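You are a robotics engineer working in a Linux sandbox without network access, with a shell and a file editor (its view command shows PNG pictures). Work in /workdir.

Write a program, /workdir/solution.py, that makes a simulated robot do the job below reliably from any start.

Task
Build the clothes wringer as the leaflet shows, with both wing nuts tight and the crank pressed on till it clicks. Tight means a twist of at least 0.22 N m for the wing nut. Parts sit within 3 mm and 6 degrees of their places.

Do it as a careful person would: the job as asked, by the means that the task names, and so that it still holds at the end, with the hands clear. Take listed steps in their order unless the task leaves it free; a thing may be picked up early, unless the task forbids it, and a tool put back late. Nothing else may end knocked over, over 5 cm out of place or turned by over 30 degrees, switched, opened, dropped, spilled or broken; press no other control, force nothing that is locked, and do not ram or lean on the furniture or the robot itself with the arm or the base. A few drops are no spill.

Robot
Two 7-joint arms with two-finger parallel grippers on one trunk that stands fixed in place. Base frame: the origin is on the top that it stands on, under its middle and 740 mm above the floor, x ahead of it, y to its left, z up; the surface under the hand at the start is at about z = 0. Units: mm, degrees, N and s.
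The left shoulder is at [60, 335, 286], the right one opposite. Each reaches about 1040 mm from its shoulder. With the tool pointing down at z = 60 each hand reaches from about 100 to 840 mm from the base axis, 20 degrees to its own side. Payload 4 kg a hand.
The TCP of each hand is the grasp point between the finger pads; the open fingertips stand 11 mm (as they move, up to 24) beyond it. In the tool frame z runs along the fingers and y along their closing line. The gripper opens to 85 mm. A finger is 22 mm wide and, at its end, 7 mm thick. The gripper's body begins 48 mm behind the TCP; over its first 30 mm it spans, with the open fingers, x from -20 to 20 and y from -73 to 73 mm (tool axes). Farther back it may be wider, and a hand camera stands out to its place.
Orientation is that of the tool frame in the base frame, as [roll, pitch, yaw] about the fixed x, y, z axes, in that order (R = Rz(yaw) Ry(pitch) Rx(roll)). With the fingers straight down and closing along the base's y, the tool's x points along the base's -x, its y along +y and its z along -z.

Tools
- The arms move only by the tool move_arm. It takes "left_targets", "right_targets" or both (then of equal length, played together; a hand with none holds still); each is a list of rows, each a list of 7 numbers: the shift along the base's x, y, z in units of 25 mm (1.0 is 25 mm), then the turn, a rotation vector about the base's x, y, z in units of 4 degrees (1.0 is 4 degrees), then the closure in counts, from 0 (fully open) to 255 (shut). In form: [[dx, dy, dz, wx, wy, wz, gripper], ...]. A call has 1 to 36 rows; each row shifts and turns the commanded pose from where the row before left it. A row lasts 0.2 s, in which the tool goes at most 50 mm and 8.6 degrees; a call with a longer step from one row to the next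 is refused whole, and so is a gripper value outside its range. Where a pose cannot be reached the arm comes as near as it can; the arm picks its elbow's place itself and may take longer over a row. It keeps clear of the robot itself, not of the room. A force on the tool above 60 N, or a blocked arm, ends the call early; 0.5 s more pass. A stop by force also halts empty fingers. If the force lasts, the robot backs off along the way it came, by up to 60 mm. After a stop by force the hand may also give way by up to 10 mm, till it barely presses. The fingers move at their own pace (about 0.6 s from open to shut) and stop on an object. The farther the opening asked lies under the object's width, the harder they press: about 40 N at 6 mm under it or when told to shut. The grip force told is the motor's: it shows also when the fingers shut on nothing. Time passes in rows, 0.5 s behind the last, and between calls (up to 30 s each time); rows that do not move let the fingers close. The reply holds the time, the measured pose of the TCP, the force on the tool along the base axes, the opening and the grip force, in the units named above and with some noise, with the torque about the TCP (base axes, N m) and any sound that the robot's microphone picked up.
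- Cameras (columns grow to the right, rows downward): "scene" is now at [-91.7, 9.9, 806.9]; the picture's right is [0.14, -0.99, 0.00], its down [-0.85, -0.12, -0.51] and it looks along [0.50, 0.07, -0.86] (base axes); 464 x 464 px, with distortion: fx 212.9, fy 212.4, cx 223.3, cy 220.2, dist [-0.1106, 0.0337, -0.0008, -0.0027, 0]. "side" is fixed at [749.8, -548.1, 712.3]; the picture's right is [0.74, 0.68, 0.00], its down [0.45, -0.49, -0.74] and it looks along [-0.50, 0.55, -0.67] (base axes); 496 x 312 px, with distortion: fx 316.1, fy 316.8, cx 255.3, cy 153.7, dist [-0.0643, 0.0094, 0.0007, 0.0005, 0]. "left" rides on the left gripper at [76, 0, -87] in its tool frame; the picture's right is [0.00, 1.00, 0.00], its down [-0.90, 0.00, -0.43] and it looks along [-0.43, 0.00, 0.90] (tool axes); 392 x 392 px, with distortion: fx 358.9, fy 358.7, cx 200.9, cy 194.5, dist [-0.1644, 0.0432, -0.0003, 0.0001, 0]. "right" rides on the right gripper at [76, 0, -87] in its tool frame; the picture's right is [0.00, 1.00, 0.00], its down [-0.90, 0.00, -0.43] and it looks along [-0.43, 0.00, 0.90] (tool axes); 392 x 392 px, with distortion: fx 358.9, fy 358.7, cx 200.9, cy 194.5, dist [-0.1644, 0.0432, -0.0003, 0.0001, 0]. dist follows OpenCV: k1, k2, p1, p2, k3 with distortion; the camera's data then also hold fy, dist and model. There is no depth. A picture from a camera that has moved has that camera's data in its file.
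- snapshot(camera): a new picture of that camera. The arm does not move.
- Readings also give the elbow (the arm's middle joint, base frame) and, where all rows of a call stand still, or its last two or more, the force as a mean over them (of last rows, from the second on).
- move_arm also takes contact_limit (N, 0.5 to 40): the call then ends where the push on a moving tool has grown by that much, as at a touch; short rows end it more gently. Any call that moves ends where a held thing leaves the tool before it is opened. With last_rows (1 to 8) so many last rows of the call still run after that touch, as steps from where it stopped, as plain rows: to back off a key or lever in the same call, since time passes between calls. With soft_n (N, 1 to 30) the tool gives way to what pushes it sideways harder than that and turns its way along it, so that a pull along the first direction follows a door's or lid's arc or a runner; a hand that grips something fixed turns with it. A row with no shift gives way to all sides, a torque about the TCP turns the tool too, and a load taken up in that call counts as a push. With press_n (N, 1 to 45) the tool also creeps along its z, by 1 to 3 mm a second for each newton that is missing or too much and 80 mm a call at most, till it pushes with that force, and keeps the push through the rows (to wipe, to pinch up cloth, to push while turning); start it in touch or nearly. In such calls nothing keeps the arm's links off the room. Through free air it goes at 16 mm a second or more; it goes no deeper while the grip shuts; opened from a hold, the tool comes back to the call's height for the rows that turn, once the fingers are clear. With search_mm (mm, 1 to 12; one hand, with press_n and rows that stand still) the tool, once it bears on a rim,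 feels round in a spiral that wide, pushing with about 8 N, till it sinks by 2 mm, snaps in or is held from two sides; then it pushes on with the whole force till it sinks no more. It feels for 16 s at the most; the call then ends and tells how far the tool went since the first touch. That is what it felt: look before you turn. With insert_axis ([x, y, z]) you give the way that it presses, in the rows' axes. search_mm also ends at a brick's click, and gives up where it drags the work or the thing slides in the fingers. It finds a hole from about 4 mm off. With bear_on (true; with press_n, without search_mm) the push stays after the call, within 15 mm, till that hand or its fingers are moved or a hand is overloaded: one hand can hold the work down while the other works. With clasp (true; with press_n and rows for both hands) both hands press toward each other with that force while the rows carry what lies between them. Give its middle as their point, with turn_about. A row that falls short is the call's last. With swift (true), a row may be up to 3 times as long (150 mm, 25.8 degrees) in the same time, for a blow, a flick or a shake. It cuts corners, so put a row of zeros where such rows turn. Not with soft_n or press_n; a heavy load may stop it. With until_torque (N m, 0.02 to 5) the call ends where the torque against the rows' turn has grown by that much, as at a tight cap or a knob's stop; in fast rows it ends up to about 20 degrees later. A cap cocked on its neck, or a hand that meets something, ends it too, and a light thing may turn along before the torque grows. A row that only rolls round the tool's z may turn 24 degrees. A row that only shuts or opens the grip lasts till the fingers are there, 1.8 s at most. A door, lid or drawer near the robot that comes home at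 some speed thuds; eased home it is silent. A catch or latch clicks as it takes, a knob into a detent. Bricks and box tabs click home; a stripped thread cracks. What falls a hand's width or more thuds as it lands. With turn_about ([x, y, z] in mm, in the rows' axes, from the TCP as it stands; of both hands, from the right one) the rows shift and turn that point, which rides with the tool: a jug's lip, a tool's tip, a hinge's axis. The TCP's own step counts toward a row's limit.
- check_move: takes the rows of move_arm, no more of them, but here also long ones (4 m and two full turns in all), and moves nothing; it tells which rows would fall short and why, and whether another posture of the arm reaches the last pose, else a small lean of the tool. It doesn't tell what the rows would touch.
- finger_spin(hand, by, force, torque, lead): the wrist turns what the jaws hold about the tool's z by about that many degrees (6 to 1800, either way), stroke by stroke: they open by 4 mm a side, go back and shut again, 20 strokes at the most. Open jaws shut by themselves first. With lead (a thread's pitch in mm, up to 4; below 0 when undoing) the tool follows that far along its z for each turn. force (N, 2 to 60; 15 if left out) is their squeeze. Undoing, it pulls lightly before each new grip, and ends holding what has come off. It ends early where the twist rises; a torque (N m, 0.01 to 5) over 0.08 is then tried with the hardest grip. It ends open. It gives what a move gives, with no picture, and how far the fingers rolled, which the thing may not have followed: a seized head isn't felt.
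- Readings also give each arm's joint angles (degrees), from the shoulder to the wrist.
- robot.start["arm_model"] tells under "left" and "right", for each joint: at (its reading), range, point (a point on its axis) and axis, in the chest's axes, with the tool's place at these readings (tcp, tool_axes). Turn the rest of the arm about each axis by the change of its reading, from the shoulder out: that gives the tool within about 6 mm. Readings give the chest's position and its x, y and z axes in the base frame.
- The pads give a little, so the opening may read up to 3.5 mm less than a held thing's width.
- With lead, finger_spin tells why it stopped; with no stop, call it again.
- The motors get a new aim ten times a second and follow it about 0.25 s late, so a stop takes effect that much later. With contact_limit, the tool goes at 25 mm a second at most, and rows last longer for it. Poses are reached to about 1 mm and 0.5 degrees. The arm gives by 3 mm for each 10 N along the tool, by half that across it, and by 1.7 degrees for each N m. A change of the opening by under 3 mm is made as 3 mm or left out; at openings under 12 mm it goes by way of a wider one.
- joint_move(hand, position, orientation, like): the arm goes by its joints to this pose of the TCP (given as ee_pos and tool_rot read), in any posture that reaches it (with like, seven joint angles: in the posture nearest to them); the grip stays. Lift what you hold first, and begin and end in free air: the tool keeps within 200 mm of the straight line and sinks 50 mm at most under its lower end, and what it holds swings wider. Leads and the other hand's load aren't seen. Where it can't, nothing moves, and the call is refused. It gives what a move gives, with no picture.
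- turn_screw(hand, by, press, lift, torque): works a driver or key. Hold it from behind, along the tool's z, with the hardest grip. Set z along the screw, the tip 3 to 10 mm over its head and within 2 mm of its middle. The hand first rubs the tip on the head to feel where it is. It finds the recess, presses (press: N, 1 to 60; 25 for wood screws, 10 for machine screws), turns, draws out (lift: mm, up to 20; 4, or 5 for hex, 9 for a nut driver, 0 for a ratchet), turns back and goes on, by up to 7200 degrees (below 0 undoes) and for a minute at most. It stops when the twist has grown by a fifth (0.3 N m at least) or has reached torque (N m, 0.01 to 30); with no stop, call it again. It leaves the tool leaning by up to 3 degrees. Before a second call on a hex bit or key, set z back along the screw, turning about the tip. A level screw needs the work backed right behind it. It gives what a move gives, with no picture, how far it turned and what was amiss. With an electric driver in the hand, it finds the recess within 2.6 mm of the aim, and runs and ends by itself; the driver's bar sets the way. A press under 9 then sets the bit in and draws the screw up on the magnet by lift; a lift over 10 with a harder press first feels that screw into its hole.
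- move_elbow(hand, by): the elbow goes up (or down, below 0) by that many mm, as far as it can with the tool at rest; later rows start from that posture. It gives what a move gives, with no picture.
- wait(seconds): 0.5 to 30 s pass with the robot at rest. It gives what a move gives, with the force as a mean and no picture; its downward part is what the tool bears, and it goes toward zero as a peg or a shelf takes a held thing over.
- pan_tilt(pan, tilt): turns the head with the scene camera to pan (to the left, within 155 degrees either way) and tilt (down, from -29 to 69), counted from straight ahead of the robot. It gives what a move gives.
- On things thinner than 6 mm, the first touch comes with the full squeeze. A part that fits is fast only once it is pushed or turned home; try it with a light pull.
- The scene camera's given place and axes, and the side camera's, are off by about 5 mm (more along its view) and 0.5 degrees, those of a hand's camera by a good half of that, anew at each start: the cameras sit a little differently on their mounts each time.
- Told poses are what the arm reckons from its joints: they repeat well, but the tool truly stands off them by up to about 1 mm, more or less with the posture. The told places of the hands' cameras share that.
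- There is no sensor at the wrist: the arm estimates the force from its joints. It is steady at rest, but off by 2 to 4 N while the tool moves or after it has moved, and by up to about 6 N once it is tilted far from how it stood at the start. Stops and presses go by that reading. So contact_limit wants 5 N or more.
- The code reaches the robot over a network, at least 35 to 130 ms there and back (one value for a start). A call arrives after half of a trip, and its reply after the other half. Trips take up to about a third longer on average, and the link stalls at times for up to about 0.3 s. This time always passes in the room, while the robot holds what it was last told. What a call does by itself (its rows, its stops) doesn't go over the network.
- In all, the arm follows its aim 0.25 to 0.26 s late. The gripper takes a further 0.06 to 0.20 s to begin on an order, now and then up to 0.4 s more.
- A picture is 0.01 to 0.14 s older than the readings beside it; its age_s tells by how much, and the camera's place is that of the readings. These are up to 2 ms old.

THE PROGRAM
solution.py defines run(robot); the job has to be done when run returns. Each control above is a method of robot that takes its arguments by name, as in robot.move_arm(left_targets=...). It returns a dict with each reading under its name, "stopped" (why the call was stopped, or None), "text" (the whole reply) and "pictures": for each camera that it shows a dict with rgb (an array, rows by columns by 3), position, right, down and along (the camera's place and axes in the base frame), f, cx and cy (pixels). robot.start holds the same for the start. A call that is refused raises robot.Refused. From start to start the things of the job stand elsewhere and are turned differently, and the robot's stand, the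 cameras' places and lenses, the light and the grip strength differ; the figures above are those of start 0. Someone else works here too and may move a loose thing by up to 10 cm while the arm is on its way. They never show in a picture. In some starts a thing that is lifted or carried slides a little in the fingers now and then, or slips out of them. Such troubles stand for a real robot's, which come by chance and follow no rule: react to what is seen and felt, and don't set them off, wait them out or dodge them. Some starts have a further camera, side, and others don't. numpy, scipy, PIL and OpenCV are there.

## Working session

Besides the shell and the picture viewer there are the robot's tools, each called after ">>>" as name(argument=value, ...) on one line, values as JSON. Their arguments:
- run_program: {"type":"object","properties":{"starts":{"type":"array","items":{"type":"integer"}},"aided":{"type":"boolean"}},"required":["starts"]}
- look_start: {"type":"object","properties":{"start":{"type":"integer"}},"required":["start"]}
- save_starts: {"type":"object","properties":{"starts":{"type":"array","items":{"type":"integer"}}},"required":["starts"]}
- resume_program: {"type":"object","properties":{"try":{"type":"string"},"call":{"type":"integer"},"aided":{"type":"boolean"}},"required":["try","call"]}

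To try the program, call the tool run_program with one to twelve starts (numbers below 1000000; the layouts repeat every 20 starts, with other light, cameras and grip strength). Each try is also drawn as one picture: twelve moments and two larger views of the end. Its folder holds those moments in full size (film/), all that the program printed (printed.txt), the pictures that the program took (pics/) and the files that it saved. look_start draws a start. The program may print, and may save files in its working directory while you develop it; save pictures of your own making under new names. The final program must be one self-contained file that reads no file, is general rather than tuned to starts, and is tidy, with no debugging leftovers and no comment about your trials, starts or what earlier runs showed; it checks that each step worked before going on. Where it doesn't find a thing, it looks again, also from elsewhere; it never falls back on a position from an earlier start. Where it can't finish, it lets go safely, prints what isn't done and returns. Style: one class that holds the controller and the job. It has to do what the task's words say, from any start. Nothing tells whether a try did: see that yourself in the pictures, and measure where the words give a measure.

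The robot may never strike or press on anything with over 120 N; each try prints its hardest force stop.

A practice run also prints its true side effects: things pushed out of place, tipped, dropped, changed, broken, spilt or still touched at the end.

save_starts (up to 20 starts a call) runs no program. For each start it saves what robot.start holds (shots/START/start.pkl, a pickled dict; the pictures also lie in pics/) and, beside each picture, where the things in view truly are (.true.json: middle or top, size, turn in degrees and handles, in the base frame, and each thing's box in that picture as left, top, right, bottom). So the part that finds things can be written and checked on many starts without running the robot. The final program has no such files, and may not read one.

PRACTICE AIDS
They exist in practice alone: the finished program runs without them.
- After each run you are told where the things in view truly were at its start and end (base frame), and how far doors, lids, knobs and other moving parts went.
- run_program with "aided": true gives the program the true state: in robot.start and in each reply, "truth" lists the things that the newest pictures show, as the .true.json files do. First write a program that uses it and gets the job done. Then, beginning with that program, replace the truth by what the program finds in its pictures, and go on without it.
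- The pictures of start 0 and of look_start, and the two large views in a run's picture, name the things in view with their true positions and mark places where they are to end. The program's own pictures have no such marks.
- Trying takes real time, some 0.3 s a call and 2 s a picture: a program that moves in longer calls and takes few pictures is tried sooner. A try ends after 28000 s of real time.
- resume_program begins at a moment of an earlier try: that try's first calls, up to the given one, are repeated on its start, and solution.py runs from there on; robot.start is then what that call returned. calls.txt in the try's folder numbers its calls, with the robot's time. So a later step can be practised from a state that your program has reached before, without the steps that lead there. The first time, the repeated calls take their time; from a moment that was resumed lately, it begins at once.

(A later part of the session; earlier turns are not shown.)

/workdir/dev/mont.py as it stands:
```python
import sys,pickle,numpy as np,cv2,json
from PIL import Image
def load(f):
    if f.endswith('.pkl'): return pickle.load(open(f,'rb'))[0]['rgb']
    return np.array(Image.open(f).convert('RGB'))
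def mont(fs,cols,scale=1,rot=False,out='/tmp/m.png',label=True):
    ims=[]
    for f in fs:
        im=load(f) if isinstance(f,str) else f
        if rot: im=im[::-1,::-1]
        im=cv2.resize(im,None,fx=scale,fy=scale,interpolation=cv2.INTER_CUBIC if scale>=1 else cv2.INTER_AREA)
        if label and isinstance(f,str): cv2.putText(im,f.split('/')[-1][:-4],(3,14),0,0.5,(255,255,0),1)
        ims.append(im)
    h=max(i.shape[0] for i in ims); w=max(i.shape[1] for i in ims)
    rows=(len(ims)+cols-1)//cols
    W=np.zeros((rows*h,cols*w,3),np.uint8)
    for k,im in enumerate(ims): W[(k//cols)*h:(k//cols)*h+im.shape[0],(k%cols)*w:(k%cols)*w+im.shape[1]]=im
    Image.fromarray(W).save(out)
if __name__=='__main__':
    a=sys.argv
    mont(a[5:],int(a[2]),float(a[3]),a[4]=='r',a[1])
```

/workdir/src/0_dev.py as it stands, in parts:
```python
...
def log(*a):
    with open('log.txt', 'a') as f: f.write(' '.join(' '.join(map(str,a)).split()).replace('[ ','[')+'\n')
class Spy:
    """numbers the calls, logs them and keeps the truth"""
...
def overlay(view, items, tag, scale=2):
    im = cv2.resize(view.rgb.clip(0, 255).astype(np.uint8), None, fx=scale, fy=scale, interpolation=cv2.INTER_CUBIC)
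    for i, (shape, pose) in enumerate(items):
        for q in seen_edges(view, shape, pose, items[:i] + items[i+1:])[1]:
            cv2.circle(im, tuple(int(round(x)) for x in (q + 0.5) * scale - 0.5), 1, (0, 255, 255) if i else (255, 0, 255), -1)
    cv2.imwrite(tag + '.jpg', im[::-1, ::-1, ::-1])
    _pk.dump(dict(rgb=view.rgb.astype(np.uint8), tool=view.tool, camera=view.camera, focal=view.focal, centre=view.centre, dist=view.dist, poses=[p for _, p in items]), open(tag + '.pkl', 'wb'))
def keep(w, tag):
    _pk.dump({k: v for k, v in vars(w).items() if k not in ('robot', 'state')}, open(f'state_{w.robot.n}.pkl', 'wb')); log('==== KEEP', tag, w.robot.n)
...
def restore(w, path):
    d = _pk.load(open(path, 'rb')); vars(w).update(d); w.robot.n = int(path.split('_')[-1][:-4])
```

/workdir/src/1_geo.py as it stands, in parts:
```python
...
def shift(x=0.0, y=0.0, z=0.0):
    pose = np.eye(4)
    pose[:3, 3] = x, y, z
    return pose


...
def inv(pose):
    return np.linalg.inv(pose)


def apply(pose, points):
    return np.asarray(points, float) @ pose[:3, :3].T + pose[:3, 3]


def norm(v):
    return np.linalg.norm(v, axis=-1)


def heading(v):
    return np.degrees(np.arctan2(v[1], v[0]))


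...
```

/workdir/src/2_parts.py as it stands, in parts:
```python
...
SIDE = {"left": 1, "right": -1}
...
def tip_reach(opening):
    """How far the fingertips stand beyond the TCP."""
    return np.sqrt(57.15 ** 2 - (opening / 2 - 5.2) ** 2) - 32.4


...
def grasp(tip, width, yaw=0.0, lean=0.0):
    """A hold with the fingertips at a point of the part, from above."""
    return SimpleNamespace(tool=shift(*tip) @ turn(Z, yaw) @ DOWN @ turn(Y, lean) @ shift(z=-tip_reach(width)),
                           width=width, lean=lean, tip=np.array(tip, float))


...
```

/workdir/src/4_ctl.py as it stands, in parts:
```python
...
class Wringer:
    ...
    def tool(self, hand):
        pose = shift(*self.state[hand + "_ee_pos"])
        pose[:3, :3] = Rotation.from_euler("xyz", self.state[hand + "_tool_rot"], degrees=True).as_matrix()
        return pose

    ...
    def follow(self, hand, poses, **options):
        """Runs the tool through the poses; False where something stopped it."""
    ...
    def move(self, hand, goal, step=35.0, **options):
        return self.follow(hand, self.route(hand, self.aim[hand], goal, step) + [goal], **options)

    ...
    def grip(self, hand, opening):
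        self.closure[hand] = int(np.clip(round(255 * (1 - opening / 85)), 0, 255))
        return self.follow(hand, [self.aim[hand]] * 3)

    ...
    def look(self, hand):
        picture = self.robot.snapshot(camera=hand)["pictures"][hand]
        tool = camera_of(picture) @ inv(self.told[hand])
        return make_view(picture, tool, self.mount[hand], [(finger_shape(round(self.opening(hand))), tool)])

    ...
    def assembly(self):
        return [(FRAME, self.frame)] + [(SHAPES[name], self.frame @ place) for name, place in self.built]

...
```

View /tmp/m.png

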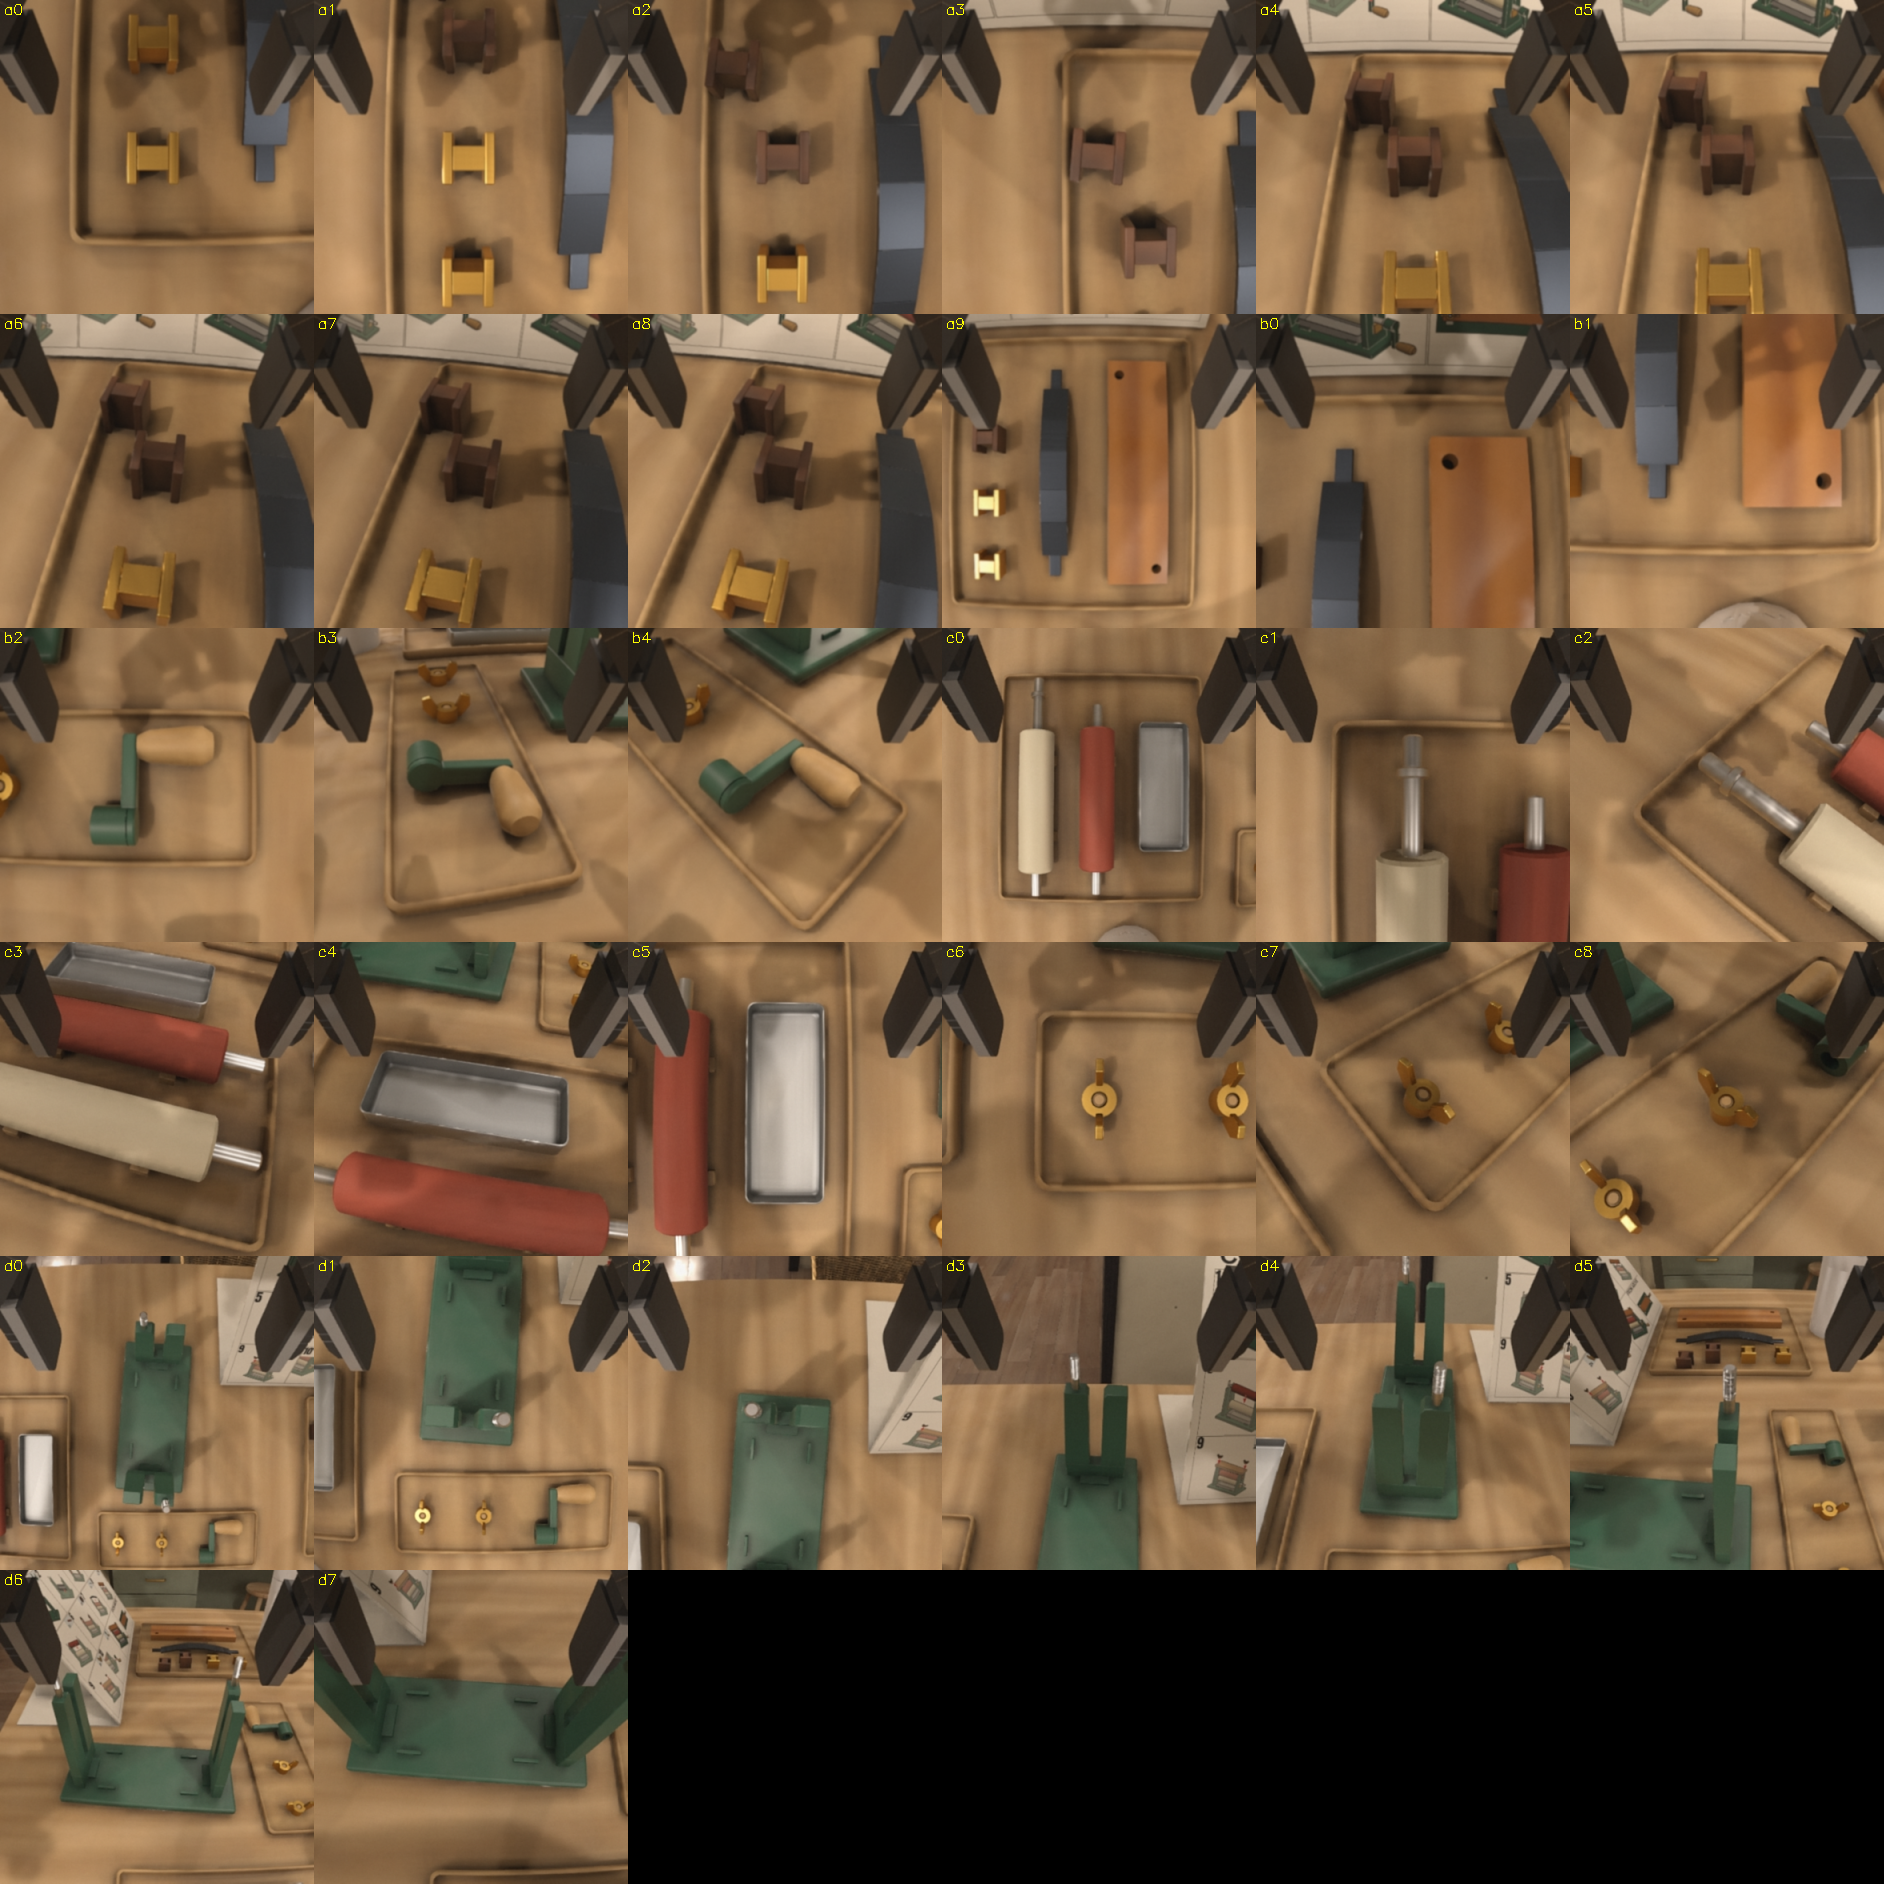

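```bash
cd /workdir; ls runs/00[1-3]*/pics | head -60; python3 - <<'E'
import sys; sys.path.insert(0,'dev')
from mont import *
R='runs/004_start0/'
def crop(n,x,y,h,s,g=1.0):
    im=load(R+n+'.pkl')[::-1,::-1]
    return cv2.resize((im[max(0,y-h):y+h,max(0,x-h):x+h]*g).clip(0,255).astype(np.uint8),None,fx=s,fy=s,interpolation=cv2.INTER_CUBIC)
mont([crop('c8',330,130,50,5,2.5),crop('d5',340,243,25,10,2),crop('c1',196,170,50,5,1.3),crop('c2',115,185,50,5,1.3),crop('b2',150,245,50,5,1.5),crop('d6',350,200,25,10,2)],3,label=False)
E
```

```text
runs/002_start1/pics:
000_left.json
000_left.png
000_right.json
000_right.png
000_scene.json
000_scene.png
000_side.json
000_side.png

runs/003_start0/pics:
000_left.json
000_left.png
000_right.json
000_right.png
000_scene.json
000_scene.png
000_side.json
000_side.png
003_right.json
003_right.png
006_right.json
006_right.png
008_right.json
008_right.png
010_right.json
010_right.png
012_right.json
012_right.png
015_right.json
015_right.png
017_right.json
017_right.png
019_right.json
019_right.png
021_right.json
021_right.png
024_right.json
024_right.png
026_right.json
026_right.png
028_right.json
028_right.png
030_right.json
030_right.png
```

View /tmp/m.png

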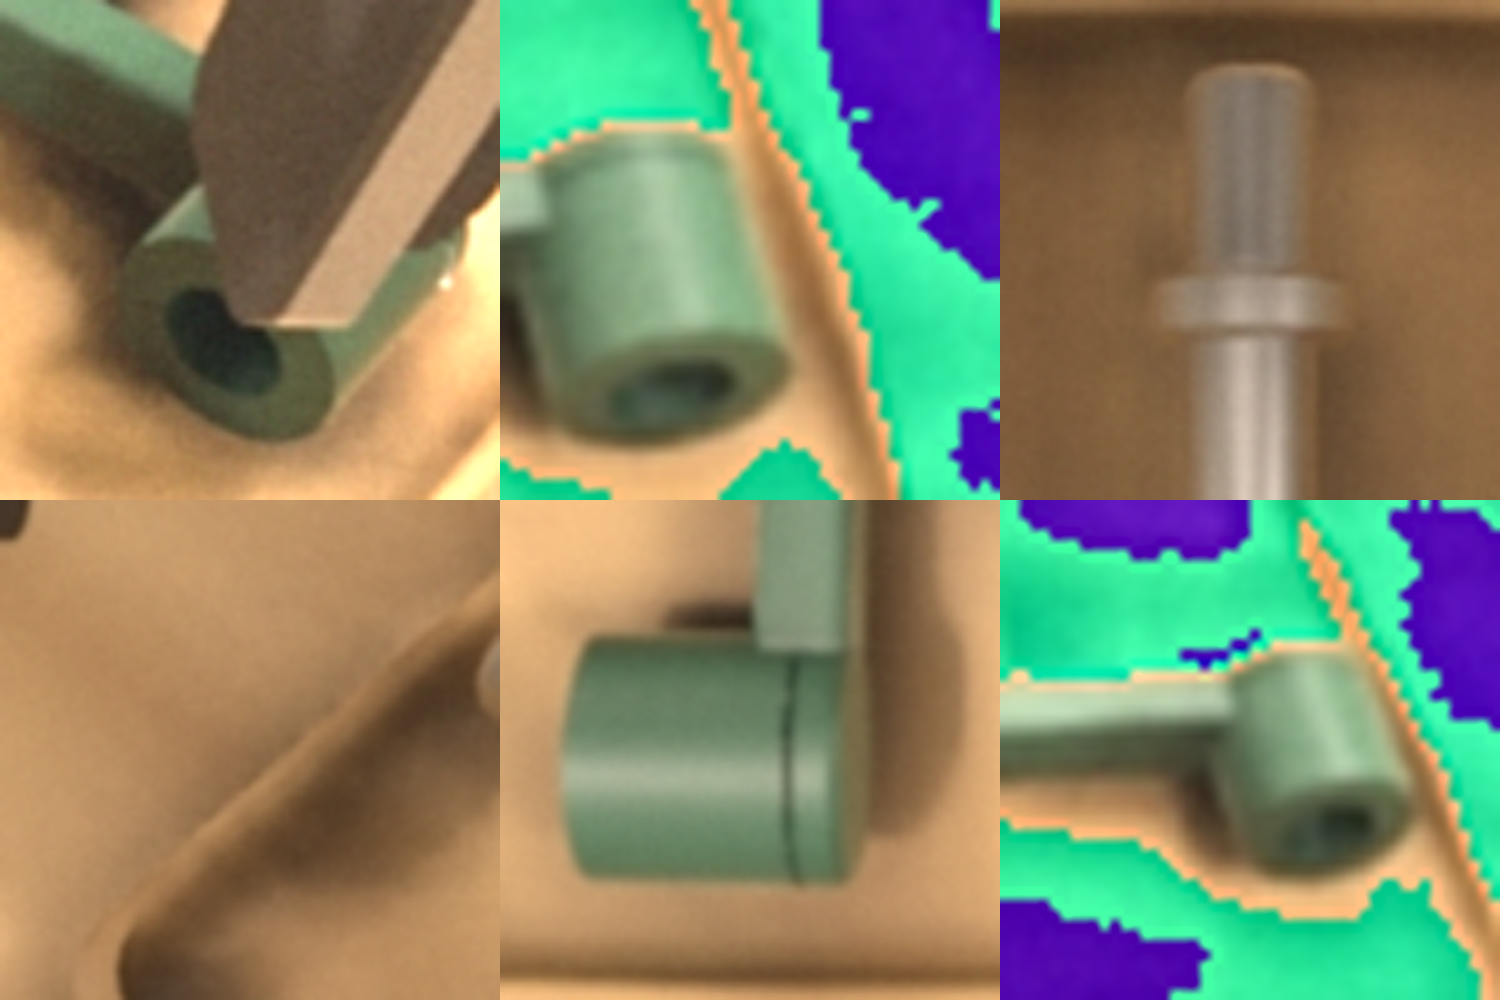

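```bash
cd /workdir; tail -50 runs/018_start3/calls.txt | cut -c1-150 | head -32; cat > src/exp4.py <<'E'

def run(robot):
    robot = Spy(robot)
    w = Wringer.__new__(Wringer); w.robot = robot; w.state = robot.r.move_arm(left_targets=[[0]*7+[]][:0]+[[0,0,0,0,0,0,207]])
    restore(w, '/workdir/runs/018_start3/state_398.pkl'); robot.n += 1
    hand='left'
    for h in SIDE: w.aim[h]=w.tool(h)
    T0=w.tool(hand); R=w.frame[:3,:3]
    def rep(tag): log(tag, R.T@(w.tool(hand)-T0)[:3,3]+[25,0,0], R.T@w.state['left_contact_force'])
    goal=lambda x,y=0,z=0: shift(*(R@[x-25,y,z]))@T0
    for y,z in [(0,-1),(0,1),(0,-2),(0,2)]:
        w.move(hand,goal(25,y,z),1); w.move(hand,goal(24,y,z),1)
        ok=w.move(hand,goal(10,y,z),1,contact_limit=8); rep(('poke',y,z))
        if (R.T@(w.tool(hand)-T0)[:3,3])[0]+25<16: break
    else:
        w.move(hand,goal(22),1)
        w.follow(hand,[w.aim[hand]]*3,press_n=10,search_mm=4,insert_axis=list(-R[:,0])); rep('search'); log(w.state['text'])
    overlay(w.look(hand),w.assembly()[:1],'a')
    w.move(hand,shift(*(R@[-20,0,0]))@w.aim[hand],1,contact_limit=12); rep('on')
    overlay(w.look(hand),w.assembly()[:1],'b')
    keep(w,'on')
E
cd src; cat 1_geo.py 0_dev.py 2_parts.py 3_vis.py 4_ctl.py exp4.py > ../solution.py
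```

```text
370 670.5 s move_arm
371 674.1 s move_arm
372 676.2 s move_arm
373 681.2 s move_arm
374 681.3 s snapshot
375 682.2 s move_arm
376 683.8 s move_arm
377 685.6 s move_arm
378 689.5 s move_arm
379 690.7 s move_elbow
380 691.7 s move_arm
381 695.3 s move_arm
382 696.2 s move_elbow
383 698.5 s move_arm
384 698.6 s snapshot
385 699.9 s move_arm
386 700.0 s snapshot
387 701.7 s move_arm
388 704.9 s move_arm
389 706.8 s move_arm
390 709.0 s move_arm
391 709.1 s snapshot
392 711.6 s move_arm
393 713.6 s move_arm
394 714.5 s move_elbow
395 716.9 s move_arm
396 717.1 s snapshot
397 718.5 s move_arm
398 719.6 s move_arm
399 719.7 s snapshot
400 721.1 s move_arm
401 722.5 s move_arm
```

>>> resume_program(try="018_start3", call=398, aided=true)

```text
start 3: the program ran to its end; ended at 748 s after 16 calls; force stops 0; side effects: wr crank is still touched; picture: runs/019_start3/film.png
truly, at the start (base frame, mm): wringer frame middle [343.0, 42.0, 101.0], turned -97.0 degrees; drip pan middle [280.0, 293.0, 15.0], turned 0.0 degrees; bearing block middle [187.0, -205.0, 15.0], turned -90.0 degrees; pressure block middle [317.0, -191.0, 18.0], turned -95.0 degrees; bearing block middle [249.0, -205.0, 15.0], turned -90.0 degrees; pressure block middle [373.0, -205.0, 18.0], turned -90.0 degrees; crank roller middle [280.0, 441.0, 24.0], turned -90.0 degrees; top roller middle [265.0, 371.0, 24.0], turned -90.0 degrees; leaf spring middle [280.0, -269.0, 13.0], turned 0.0 degrees; top bar middle [280.0, -351.0, 12.0], turned 0.0 degrees; wing nut middle [197.0, 155.0, 16.0], turned -3.0 degrees; wing nut middle [156.0, 70.0, 13.0], turned 175.0 degrees; wringer crank middle [188.0, -14.0, 17.0], turned -4.0 degrees; wringer leaflet middle [535.0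, -220.0, 133.0], turned -90.0 degrees; roller tray middle [280.0, 365.0, 7.0], turned -90.0 degrees; wringer tray middle [280.0, -285.0, 7.0], turned -90.0 degrees
truly, at the end (base frame, mm): wringer frame middle [343.0, 42.0, 101.0], turned -97.0 degrees; drip pan middle [344.0, 41.0, 26.0], turned 82.0 degrees; bearing block middle [331.0, -51.0, 56.0], turned -97.0 degrees; pressure block middle [356.0, 137.0, 132.0], turned -97.0 degrees; crank roller middle [341.0, 27.0, 73.0], turned 173.0 degrees; top roller middle [344.0, 44.0, 112.0], turned 173.0 degrees; top bar middle [344.0, 43.0, 174.0], turned -97.0 degrees; wing nut middle [349.0, -55.0, 194.0], turned -112.0 degrees; wing nut middle [149.0, 69.0, 13.0], turned 177.0 degrees; wringer crank middle [345.0, -121.0, 73.0], turned -7.0 degrees; wringer tray middle [280.0, -285.0, 7.0], turned -90.0 degrees; crank tray middle [184.0, 55.0, 8.0], turned -93.0 degrees; wringer leaflet middle [535.0, -220.0, 133.0], turned -90.0 degrees
```

```bash
cd /workdir; cat runs/019_start3/log.txt | cut -c1-300;  python3 dev/mont.py /tmp/m.png 2 1 n runs/019_start3/[ab].jpg
```

```text
#400 t721/2 2 l [323.4 -112.5 84.3] [178.1 22.6 -97.5] F [-2. 1.2 1.7] T [-0.27 -0.31 -0.09] o 24.0 38.8 j [-11 64 18 82 23]
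#401 t722/4 2 l [323.6 -112.3 83.9] [178.1 22.5 -97.5] F [-1.6 0.7 1.4] T [-0.2 -0.2 0.06] o 24.0 39.2 j [-11 64 18 82 23]
#402 t725/10 16 l {'contact_limit': 8} [324. -107.9 83.6] [178.2 22. -97.5] F [-2.1 0. 1.3] T [-0.03 -0.31 0.12] o 24.0 38.7 j [-11 66 18 80 23] stopped in row 11 (left hand): the force on the tool changed by as much as was asked; the commanded pose now l
('poke', 0, -1) [20.16 -0.02 -1. ] [0.27 -2.08 1.3 ]
#403 t727/13 7 l [324.1 -112.7 85.7] [177.9 23.1 -97.6] F [-2.6 1.1 0. ] T [-0.02 -0.25 0.03] o 24.0 39.2 j [-11 63 18 83 23]
#404 t728/14 2 l [324.4 -111.5 85.4] [177.9 23.1 -97.6] F [-2.8 0.9 0.3] T [-0.11 -0.29 -0.14] o 24.0 39.1 j [-11 64 18 83 23]
#405 t731/21 15 l {'contact_limit': 8} [324.4 -107.6 86. ] [177.9 22.6 -97.7] F [-2.5 -0.1 -0.1] T [-0.06 -0.26 -0.03] o 24.0 38.6 j [-11 65 18 82 23] stopped in row 10 (left hand): the force on the tool changed by as much as was asked; the commanded pose now l
('poke', 0, 1) [19.81 0.34 1.4 ] [0.42 -2.47 -0.1 ]
#406 t733/25 8 l [323.3 -112.3 81.9] [178.4 22.8 -97. ] F [-2.8 1.9 0.1] T [-0.25 -0.4 0.03] o 24.0 39.0 j [-11 64 18 82 22]
#407 t734/26 2 l [323.5 -111.1 81.9] [178.4 22.8 -97. ] F [-3. 0.8 0.5] T [-0.18 -0.31 -0.22] o 24.0 38.9 j [-11 65 18 82 22]
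#408 t736/31 15 l {'contact_limit': 8} [324. -107.6 82. ] [178.5 22.4 -97.1] F [-2. 0. 0.3] T [-0.1 -0.16 0.12] o 24.0 38.9 j [-11 66 19 81 22] stopped in row 9 (left hand): the force on the tool changed by as much as was asked; the commanded pose now li
('poke', 0, -2) [19.87 -0.06 -2.6 ] [0.26 -1.98 0.3 ]
#409 t739/35 8 l [323.6 -111.8 86.9] [177.7 22.9 -97.9] F [-2. 0.7 0.1] T [-0.07 -0.22 -0.05] o 24.0 38.8 j [-11 64 18 83 23]
#410 t740/36 2 l [323.6 -111.8 86.9] [177.7 22.9 -97.9] F [-1.9 0.5 0. ] T [-0.04 -0.22 -0.04] o 24.0 38.9 j [-11 64 18 83 23]
#411 t744/45 16 l {'contact_limit': 8} [325.1 -98.6 88.1] [178.3 22.9 -97.7] F [-2.8 -1. 3.6] T [0.08 -0.3 -0.1 ] o 24.0 39.2 j [-11 67 19 81 23]
('poke', 0, 2) [10.8 -0.12 3.5 ] [1.35 -2.65 3.6 ]
#412 snap left
#413 t748/58 21 l {'contact_limit': 12} [326. -90.1 88.2] [178.3 22.3 -97.7] F [-1.8 -1.9 1.5] T [-0.16 -0.43 -0.01] o 23.7 38.9 j [-11 70 19 79 23] stopped in row 17 (left hand): the force on the tool changed by as much as was asked; the commanded pose now l
on [2.25 -0.32 3.6 ] [2.12 -1.54 1.5 ]
#414 snap left
==== KEEP on 414
```

View /tmp/m.png

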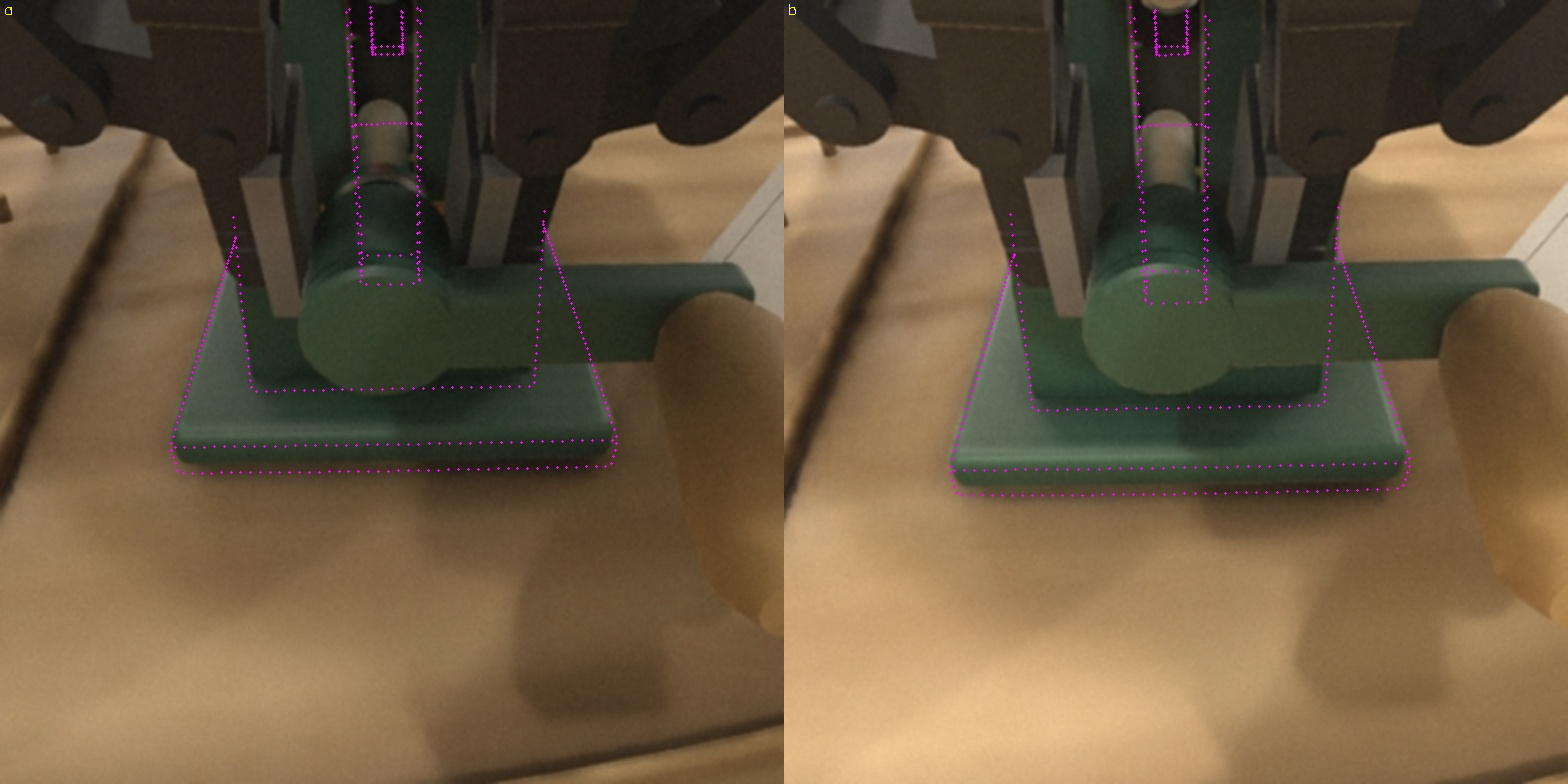

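```bash
cd /workdir; cat > src/exp4.py <<'E'

def run(robot):
    robot = Spy(robot)
    w = Wringer.__new__(Wringer); w.robot = robot; w.state = robot.r.move_arm(left_targets=[[0,0,0,0,0,0,207]])
    restore(w, '/workdir/runs/019_start3/state_414.pkl'); robot.n += 1
    hand='left'; log(w.frame)
    for h in SIDE: w.aim[h]=w.tool(h)
    R=w.frame[:3,:3]
    def rep(tag): log(tag, apply(inv(w.frame),w.tool(hand)[:3,3]), R.T@w.state['left_contact_force'])
    rep('start')
    w.grip(hand,40); w.move(hand,shift(z=50)@w.aim[hand],5)
    def see(tag):
        v=w.look(hand); overlay(v,w.assembly()[:1],tag); log([t for t in robot.truth if 'crank' in t['name'] or 'frame' in t['name']])
    see('a')
    w.grip(hand,0)
    yaw=heading(R[:,0])
    goal=lambda x,z=0: w.frame@grasp((x,0,66+z),0,180,-20).tool
    w.move(hand,goal(175,50),10); w.move(hand,goal(175),10); see('b')
    w.move(hand,goal(150),1,contact_limit=6); rep('touch'); x0=apply(inv(w.frame)@w.tool(hand),[0,0,tip_reach(0)])[0]; log(x0)
    for k in range(1,16):
        g=goal(x0-1.5*k); w.follow(hand,[g,g,g]); w.aim[hand]=g; rep(k)
        if 'click' in w.state['text'] or norm(w.state['left_contact_force'])>48: break
    log(w.state['text'])
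    see('c')
    w.move(hand,goal(180),2); w.move(hand,goal(180,50),10); w.grip(hand,85); see('d')
    keep(w,'pressed')
E
cd src; cat 1_geo.py 0_dev.py 2_parts.py 3_vis.py 4_ctl.py exp4.py > ../solution.py
```

```text
(no output)
```

>>> resume_program(try="019_start3", call=414, aided=true)

```text
start 3: the program ran to its end; ended at 790 s after 29 calls; force stops 0; side effects: none; picture: runs/020_start3/film.png
truly, at the start (base frame, mm): wringer frame middle [343.0, 42.0, 101.0], turned -97.0 degrees; drip pan middle [280.0, 293.0, 15.0], turned 0.0 degrees; bearing block middle [187.0, -205.0, 15.0], turned -90.0 degrees; pressure block middle [317.0, -191.0, 18.0], turned -95.0 degrees; bearing block middle [249.0, -205.0, 15.0], turned -90.0 degrees; pressure block middle [373.0, -205.0, 18.0], turned -90.0 degrees; crank roller middle [280.0, 441.0, 24.0], turned -90.0 degrees; top roller middle [265.0, 371.0, 24.0], turned -90.0 degrees; leaf spring middle [280.0, -269.0, 13.0], turned 0.0 degrees; top bar middle [280.0, -351.0, 12.0], turned 0.0 degrees; wing nut middle [197.0, 155.0, 16.0], turned -3.0 degrees; wing nut middle [156.0, 70.0, 13.0], turned 175.0 degrees; wringer crank middle [188.0, -14.0, 17.0], turned -4.0 degrees; wringer leaflet middle [535.0, -220.0, 133.0], turned -90.0 degrees; roller tray middle [280.0, 365.0, 7.0], turned -90.0 degrees; wringer tray middle [280.0, -285.0, 7.0], turned -90.0 degrees
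truly, at the end (base frame, mm): wringer frame middle [343.0, 42.0, 101.0], turned -97.0 degrees; drip pan middle [344.0, 41.0, 26.0], turned 82.0 degrees; bearing block middle [332.0, -52.0, 56.0], turned -97.0 degrees; pressure block middle [331.0, -52.0, 132.0], turned -97.0 degrees; pressure block middle [355.0, 137.0, 132.0], turned -97.0 degrees; crank roller middle [341.0, 27.0, 73.0], turned 173.0 degrees; top roller middle [344.0, 44.0, 112.0], turned 173.0 degrees; leaf spring middle [343.0, 42.0, 154.0], turned 82.0 degrees; top bar middle [344.0, 43.0, 174.0], turned -97.0 degrees; wing nut middle [349.0, -55.0, 194.0], turned -112.0 degrees; wing nut middle [149.0, 69.0, 13.0], turned 177.0 degrees; wringer crank middle [356.0, -107.0, 20.0], turned -160.0 degrees; wringer tray middle [280.0, -285.0, 7.0], turned -90.0 degrees; wringer leaflet middle [535.0, -220.0, 133.0], turned -90.0 degrees; crank tray middle [184.0, 55.0, 8.0], turned -93.0 degrees
```

```bash
cd /workdir; cat runs/020_start3/log.txt | cut -c1-700;  python3 dev/mont.py /tmp/m.png 4 0.6 n runs/020_start3/[abcd].jpg
```

```text
[[-0.13 0.99 0. 344.62] [-0.99 -0.13 0. 43.11] [0. -0. 1. -1.44] [0. 0. 0. 1. ]]
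start [134.91 -1.43 89.34] [0.94 -1.79 3.5 ]
#416 t750/5 3 l [326. -89.8 87. ] [178.2 22.8 -97.8] F [-2.11 0.13 1.17] T [0.01 -0.35 -0.09] o 39.7 0.0 j [-11 70 19 79 23]
#417 t753/7 11 l [325.2 -90.1 137. ] [178.2 22.7 -97.8] F [-2.4 0.7 0.7] T [-0.13 -0.37 -0.1 ] o 39.7 0.0 j [-12 67 18 85 24]
#418 snap left
[{'name': 'wringer frame', 'centre': [343.0, 42.0, 101.0], 'size': [244.0, 110.0, 202.0], 'yaw': -97.0, 'tilt': 0, 'foot_top_z': [0.0, 202.0]}, {'name': 'crank roller', 'centre': [341.0, 27.0, 73.0], 'size': [40.0, 40.0, 256.0], 'yaw': 173.0, 'tilt': 90, 'foot_top_z': [50.0, 96.0]}, {'name': 'wringer crank', 'centre': [334.0, -126.0, 41.0], 'size': [72.0, 24.0, 70.0], 'yaw': -179.0, 'tilt': 105, 'foot_top_z': [-5.0, 86.0]}, {'name': 'crank tray', 'centre': [184.0, 55.0, 8.0], 'size': [270.0, 100.0, 16.0], 'yaw': -93.0, 'tilt': 0, 'foot_top_z': [0.0, 16.0]}]
#419 t755/9 3 l [325.2 -90. 136.7] [178.2 22.8 -97.8] F [-2.49 0.57 0.66] T [-0.11 -0.38 -0.1 ] o 0.0 31.8 j [-12 67 18 85 24]
#420 t757/11 6 l [321.5 -139. 137.1] [179.7 20.2 -97.1] F [-2.9 1. 1.5] T [-0.08 -0.4 0.06] o 0.0 31.7 j [-12 58 18 88 23]
#421 t759/14 6 l [321.4 -138.6 87.4] [179.7 20.2 -97.2] F [-1.9 0.4 1.9] T [-0.13 -0.16 0.03] o 0.0 32.4 j [-11 61 19 82 22]
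#422 snap left
[{'name': 'wringer frame', 'centre': [343.0, 42.0, 101.0], 'size': [244.0, 110.0, 202.0], 'yaw': -97.0, 'tilt': 0, 'foot_top_z': [0.0, 202.0]}, {'name': 'crank roller', 'centre': [341.0, 27.0, 73.0], 'size': [40.0, 40.0, 256.0], 'yaw': 173.0, 'tilt': 90, 'foot_top_z': [50.0, 96.0]}, {'name': 'wringer crank', 'centre': [337.0, -127.0, 40.0], 'size': [72.0, 24.0, 70.0], 'yaw': 178.0, 'tilt': 103, 'foot_top_z': [-5.0, 85.0]}, {'name': 'crank tray', 'centre': [184.0, 55.0, 8.0], 'size': [270.0, 100.0, 16.0], 'yaw': -93.0, 'tilt': 0, 'foot_top_z': [0.0, 16.0]}]
#423 t762/25 26 l {'contact_limit': 6} [322.3 -128. 88.7] [179.9 19.5 -97.3] F [-2. -0.2 1.9] T [0. -0.16 -0.09] o 0.0 32.0 j [-12 65 19 79 22] stopped in row 16 (left hand): the force on the tool changed by as much as was asked; the commanded pose now l
touch [172.56 -0.19 90.14] [0.46 -1.96 1.9 ]
164.37841366501019
#424 t764/28 3 l [322.9 -127.3 87. ] [-179.7 20.4 -97.2] F [-2.28 -2.23 3.91] T [-0.09 -0.35 -0.09] o 0.0 31.9 j [-11 65 19 80 22]
1 [171.79 0.32 88.44] [2.64 -1.68 3.6 ]
#425 t765/31 3 l [322.8 -126.9 86.8] [-179.7 20.2 -97.2] F [-1.55 -3.75 3.39] T [-0.11 -0.35 -0.1 ] o 0.0 32.2 j [-11 65 19 80 22]
2 [171.41 0.17 88.24] [3.85 -0.91 3.4 ]
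#426 t766/34 3 l [322.6 -126.2 87.1] [-179.7 20.1 -97.3] F [-2.04 -4.58 3.38] T [-0.27 -0.15 -0.05] o 0.0 31.9 j [-11 65 19 79 22]
3 [170.74 -0.12 88.54] [4.93 -1.48 3.4 ]
#427 t767/38 3 l [322.7 -126. 87.1] [-179.7 19.9 -97.4] F [-1.82 -6.7 3.19] T [-0.31 -0.13 -0.06] o 0.0 31.9 j [-11 66 19 79 22]
4 [170.53 -0.05 88.54] [6.86 -0.83 3.1 ]
#428 t769/41 3 l [322.7 -125.8 87.2] [-179.6 19.7 -97.4] F [-1.34 -8.73 2.77] T [-0.34 -0.17 -0.09] o 0.0 32.8 j [-11 66 19 79 22]
5 [170.33 -0.07 88.64] [8.91 -0.26 2.7 ]
#429 t770/44 3 l [322.3 -125.4 87.2] [-179.7 19.5 -97.5] F [-1.8 -11.89 1.96] T [-0.28 -0.18 0.02] o 0.0 32.2 j [-11 66 19 78 22]
6 [169.98 -0.52 88.64] [12.02 -0.16 1.9 ]
#430 t771/48 3 l [322.1 -125. 87.5] [-179.6 19.3 -97.5] F [-1.64 -13.35 1.47] T [-0.29 -0.11 0.03] o 0.0 32.5 j [-12 67 19 78 22]
7 [169.61 -0.77 88.94] [13.3 0.11 1.4 ]
#431 t772/51 3 l [321.8 -124.1 88.1] [-179.6 19.2 -97.6] F [-1.33 -14.55 1.39] T [-0.32 0.01 0. ] o 0.0 32.4 j [-12 67 19 78 22]
8 [168.76 -1.18 89.54] [14.45 0.56 1.3 ]
#432 t774/55 3 l [321.9 -123.9 88.1] [-179.6 19. -97.6] F [-1.65 -16.25 1.91] T [-0.34 0.02 0. ] o 0.0 32.6 j [-12 67 19 77 22]
9 [168.55 -1.11 89.54] [16.27 0.49 1.8 ]
#433 t775/59 3 l [321.8 -123.7 88.2] [-179.5 18.8 -97.7] F [-1.39 -17.81 1.42] T [-0.37 -0.03 -0.06] o 0.0 32.5 j [-12 68 19 77 22]
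10 [168.36 -1.24 89.64] [17.75 0.78 1.4 ]
#434 t776/63 3 l [321.8 -123.7 88.3] [-179.6 18.7 -97.7] F [-2.02 -19.64 0.77] T [-0.42 0. -0.04] o 0.0 32.3 j [-12 68 19 77 22]
11 [168.36 -1.24 89.74] [19.69 0.53 0.8 ]
#435 t777/66 3 l [321.1 -122.8 89.2] [-179.6 18.5 -97.8] F [-2.05 -21.53 1.12] T [-0.64 -0.05 -0.1 ] o 0.0 32.5 j [-12 68 19 76 22]
12 [167.56 -2.05 90.64] [21.28 0.74 1.2 ]
#436 t778/70 3 l [320.9 -122.4 89.4] [-179.6 18.4 -97.8] F [-2.75 -21.98 0.66] T [-0.68 0.02 -0.08] o 0.0 32.1 j [-12 68 19 76 22]
13 [167.19 -2.29 90.84] [21.88 0.01 0.7 ]
#437 t780/74 3 l [320.9 -121.9 89.3] [-179.5 18.3 -97.9] F [-2.6 -23.17 1.63] T [-0.67 -0.02 -0.09] o 0.0 32.4 j [-12 69 19 76 22]
14 [166.69 -2.36 90.74] [23.07 0.16 1.6 ]
#438 t781/78 3 l [319.1 -119.4 89.9] [-179.8 18.5 -98. ] F [-4.89 -22.97 2.34] T [-0.49 0. 0.06] o 0.0 32.1 j [-12 69 19 76 22]
15 [164.44 -4.47 91.34] [20.82 -3.46 2.7 ]
time: 780.9 left_ee_pos: [319.1, -119.4, 89.9] left_tool_rot: [-179.8, 18.5, -98.0] left_contact_force: [-6.1, -20.2, 2.7] left_mean force: [-4.89, -22.97, 2.34] left_torque: [-0.49, 0.0, 0.06] left_opening: 0.0 left_grip_force: 32.1 left_joint angles: [60.0, 52.5, -11.9, 69.3, 19.1, 76.2, 21.9] left_elbow: [231.0, 43.9, 543.0] right_ee_pos: [330.7, -470.4, 340.9] right_tool_rot: [-179.9, 0.1, 89.8] right_contact_force: [0.2, -1.1, -0.7] right_mean force: [0.21, -1.11, -0.75] right_torque: [-0.06, 0.0, -0.04] right_opening: 59.5 right_grip_force: 0.1 right_joint angles: [57.6, -10.7, 74.6, 102.4, 10.6, 80.7, 104.7] right_elbow: [30.0, -395.9, 700.0] left joints allow a turn about the tool's 
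#439 snap left
[{'name': 'wringer frame', 'centre': [343.0, 42.0, 101.0], 'size': [244.0, 110.0, 202.0], 'yaw': -97.0, 'tilt': 0, 'foot_top_z': [0.0, 202.0]}, {'name': 'crank roller', 'centre': [341.0, 27.0, 73.0], 'size': [40.0, 40.0, 256.0], 'yaw': 173.0, 'tilt': 90, 'foot_top_z': [50.0, 96.0]}, {'name': 'wringer crank', 'centre': [349.0, -120.0, 32.0], 'size': [72.0, 24.0, 70.0], 'yaw': -160.0, 'tilt': 104, 'foot_top_z': [-6.0, 71.0]}, {'name': 'crank tray', 'centre': [184.0, 55.0, 8.0], 'size': [270.0, 100.0, 16.0], 'yaw': -93.0, 'tilt': 0, 'foot_top_z': [0.0, 16.0]}]
#440 t786/88 21 l [322. -143.3 86.4] [-179.8 20.4 -97.2] F [-1.2 -0.2 0.9] T [0. -0.01 0.05] o 0.0 31.9 j [-11 60 19 82 22]
#441 t788/90 7 l [319.7 -144.1 137.6] [179.7 20.2 -97.9] F [-1. -0.7 0.1] T [0.01 -0.16 0.09] o 0.0 31.9 j [-12 57 18 88 24]
#442 t790/92 3 l [319.7 -144.1 137.3] [179.7 20.2 -97.9] F [-1.01 -0.66 0.2 ] T [0.01 -0.17 0.08] o 85.1 0.1 j [-12 57 18 88 24]
#443 snap left
[{'name': 'wringer frame', 'centre': [343.0, 42.0, 101.0], 'size': [244.0, 110.0, 202.0], 'yaw': -97.0, 'tilt': 0, 'foot_top_z': [0.0, 202.0]}, {'name': 'crank roller', 'centre': [341.0, 27.0, 73.0], 'size': [40.0, 40.0, 256.0], 'yaw': 173.0, 'tilt': 90, 'foot_top_z': [50.0, 96.0]}, {'name': 'wringer crank', 'centre': [356.0, -107.0, 20.0], 'size': [72.0, 24.0, 70.0], 'yaw': -160.0, 'tilt': 86, 'foot_top_z': [-8.0, 47.0]}, {'name': 'crank tray', 'centre': [184.0, 55.0, 8.0], 'size': [270.0, 100.0, 16.0], 'yaw': -93.0, 'tilt': 0, 'foot_top_z': [0.0, 16.0]}]
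==== KEEP pressed 443
```

View /tmp/m.png

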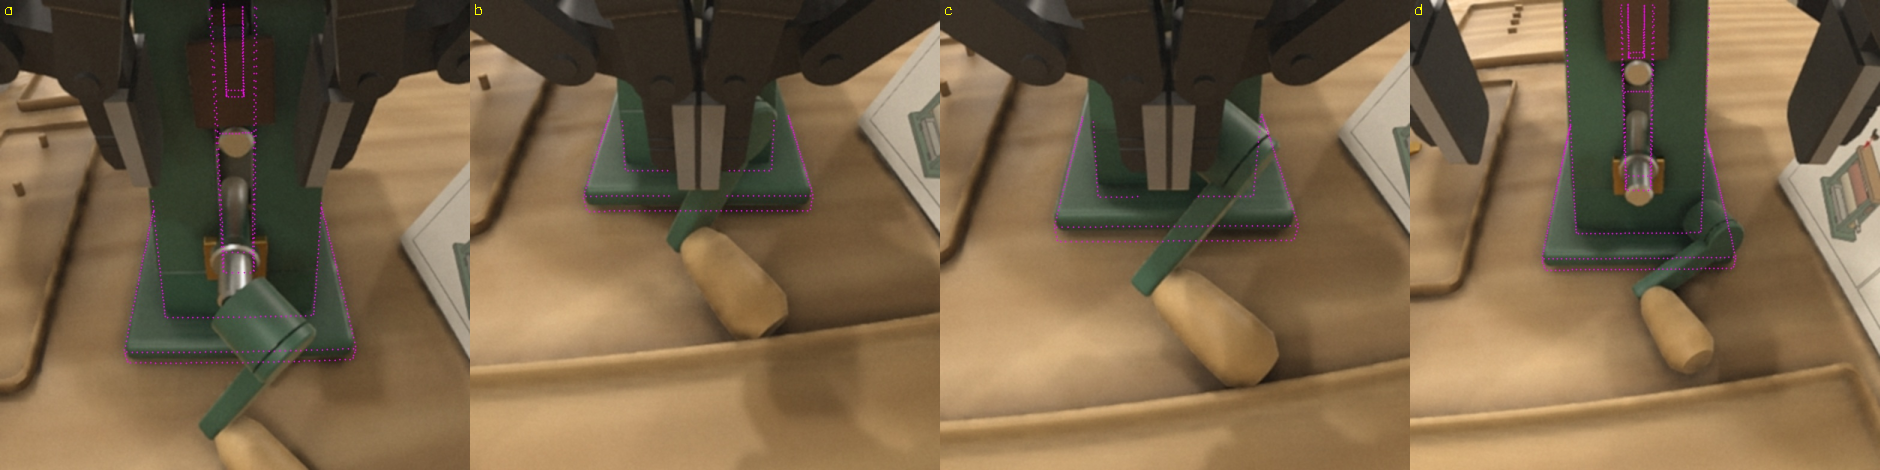

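```bash
cd /workdir; cat > src/exp4.py <<'E'

def run(robot):
    robot = Spy(robot)
    w = Wringer.__new__(Wringer); w.robot = robot; w.state = robot.r.move_arm(left_targets=[[0,0,0,0,0,0,207]])
    restore(w, '/workdir/runs/019_start3/state_414.pkl'); robot.n += 1
    hand='left'
    for h in SIDE: w.aim[h]=w.tool(h)
    R=w.frame[:3,:3]
    def rep(tag): log(tag, apply(inv(w.frame),w.tool(hand)[:3,3]), R.T@w.state['left_contact_force'])
    def see(tag):
        v=w.look(hand); overlay(v,w.assembly()[:1],tag); log([t for t in robot.truth if 'crank' in t['name'] or 'frame' in t['name']])
    w.grip(hand,0); T0=w.tool(hand)
    for k in range(1,16):
        g=shift(*(R[:,0]*-1.5*k))@T0; w.follow(hand,[g,g,g]); w.aim[hand]=g; rep(k)
        if 'click' in w.state['text'] or norm(w.state['left_contact_force'])>48: break
    log(w.state.keys(), w.state['text'][-300:])
    see('a')
    w.move(hand,shift(*(R[:,0]*-3))@T0,2); w.grip(hand,40); w.move(hand,shift(z=50)@w.aim[hand],5)
    see('b'); w.grip(hand,85); see('c')
    keep(w,'pressed')
E
cd src; cat 1_geo.py 0_dev.py 2_parts.py 3_vis.py 4_ctl.py exp4.py > ../solution.py
```

```text
(no output)
```

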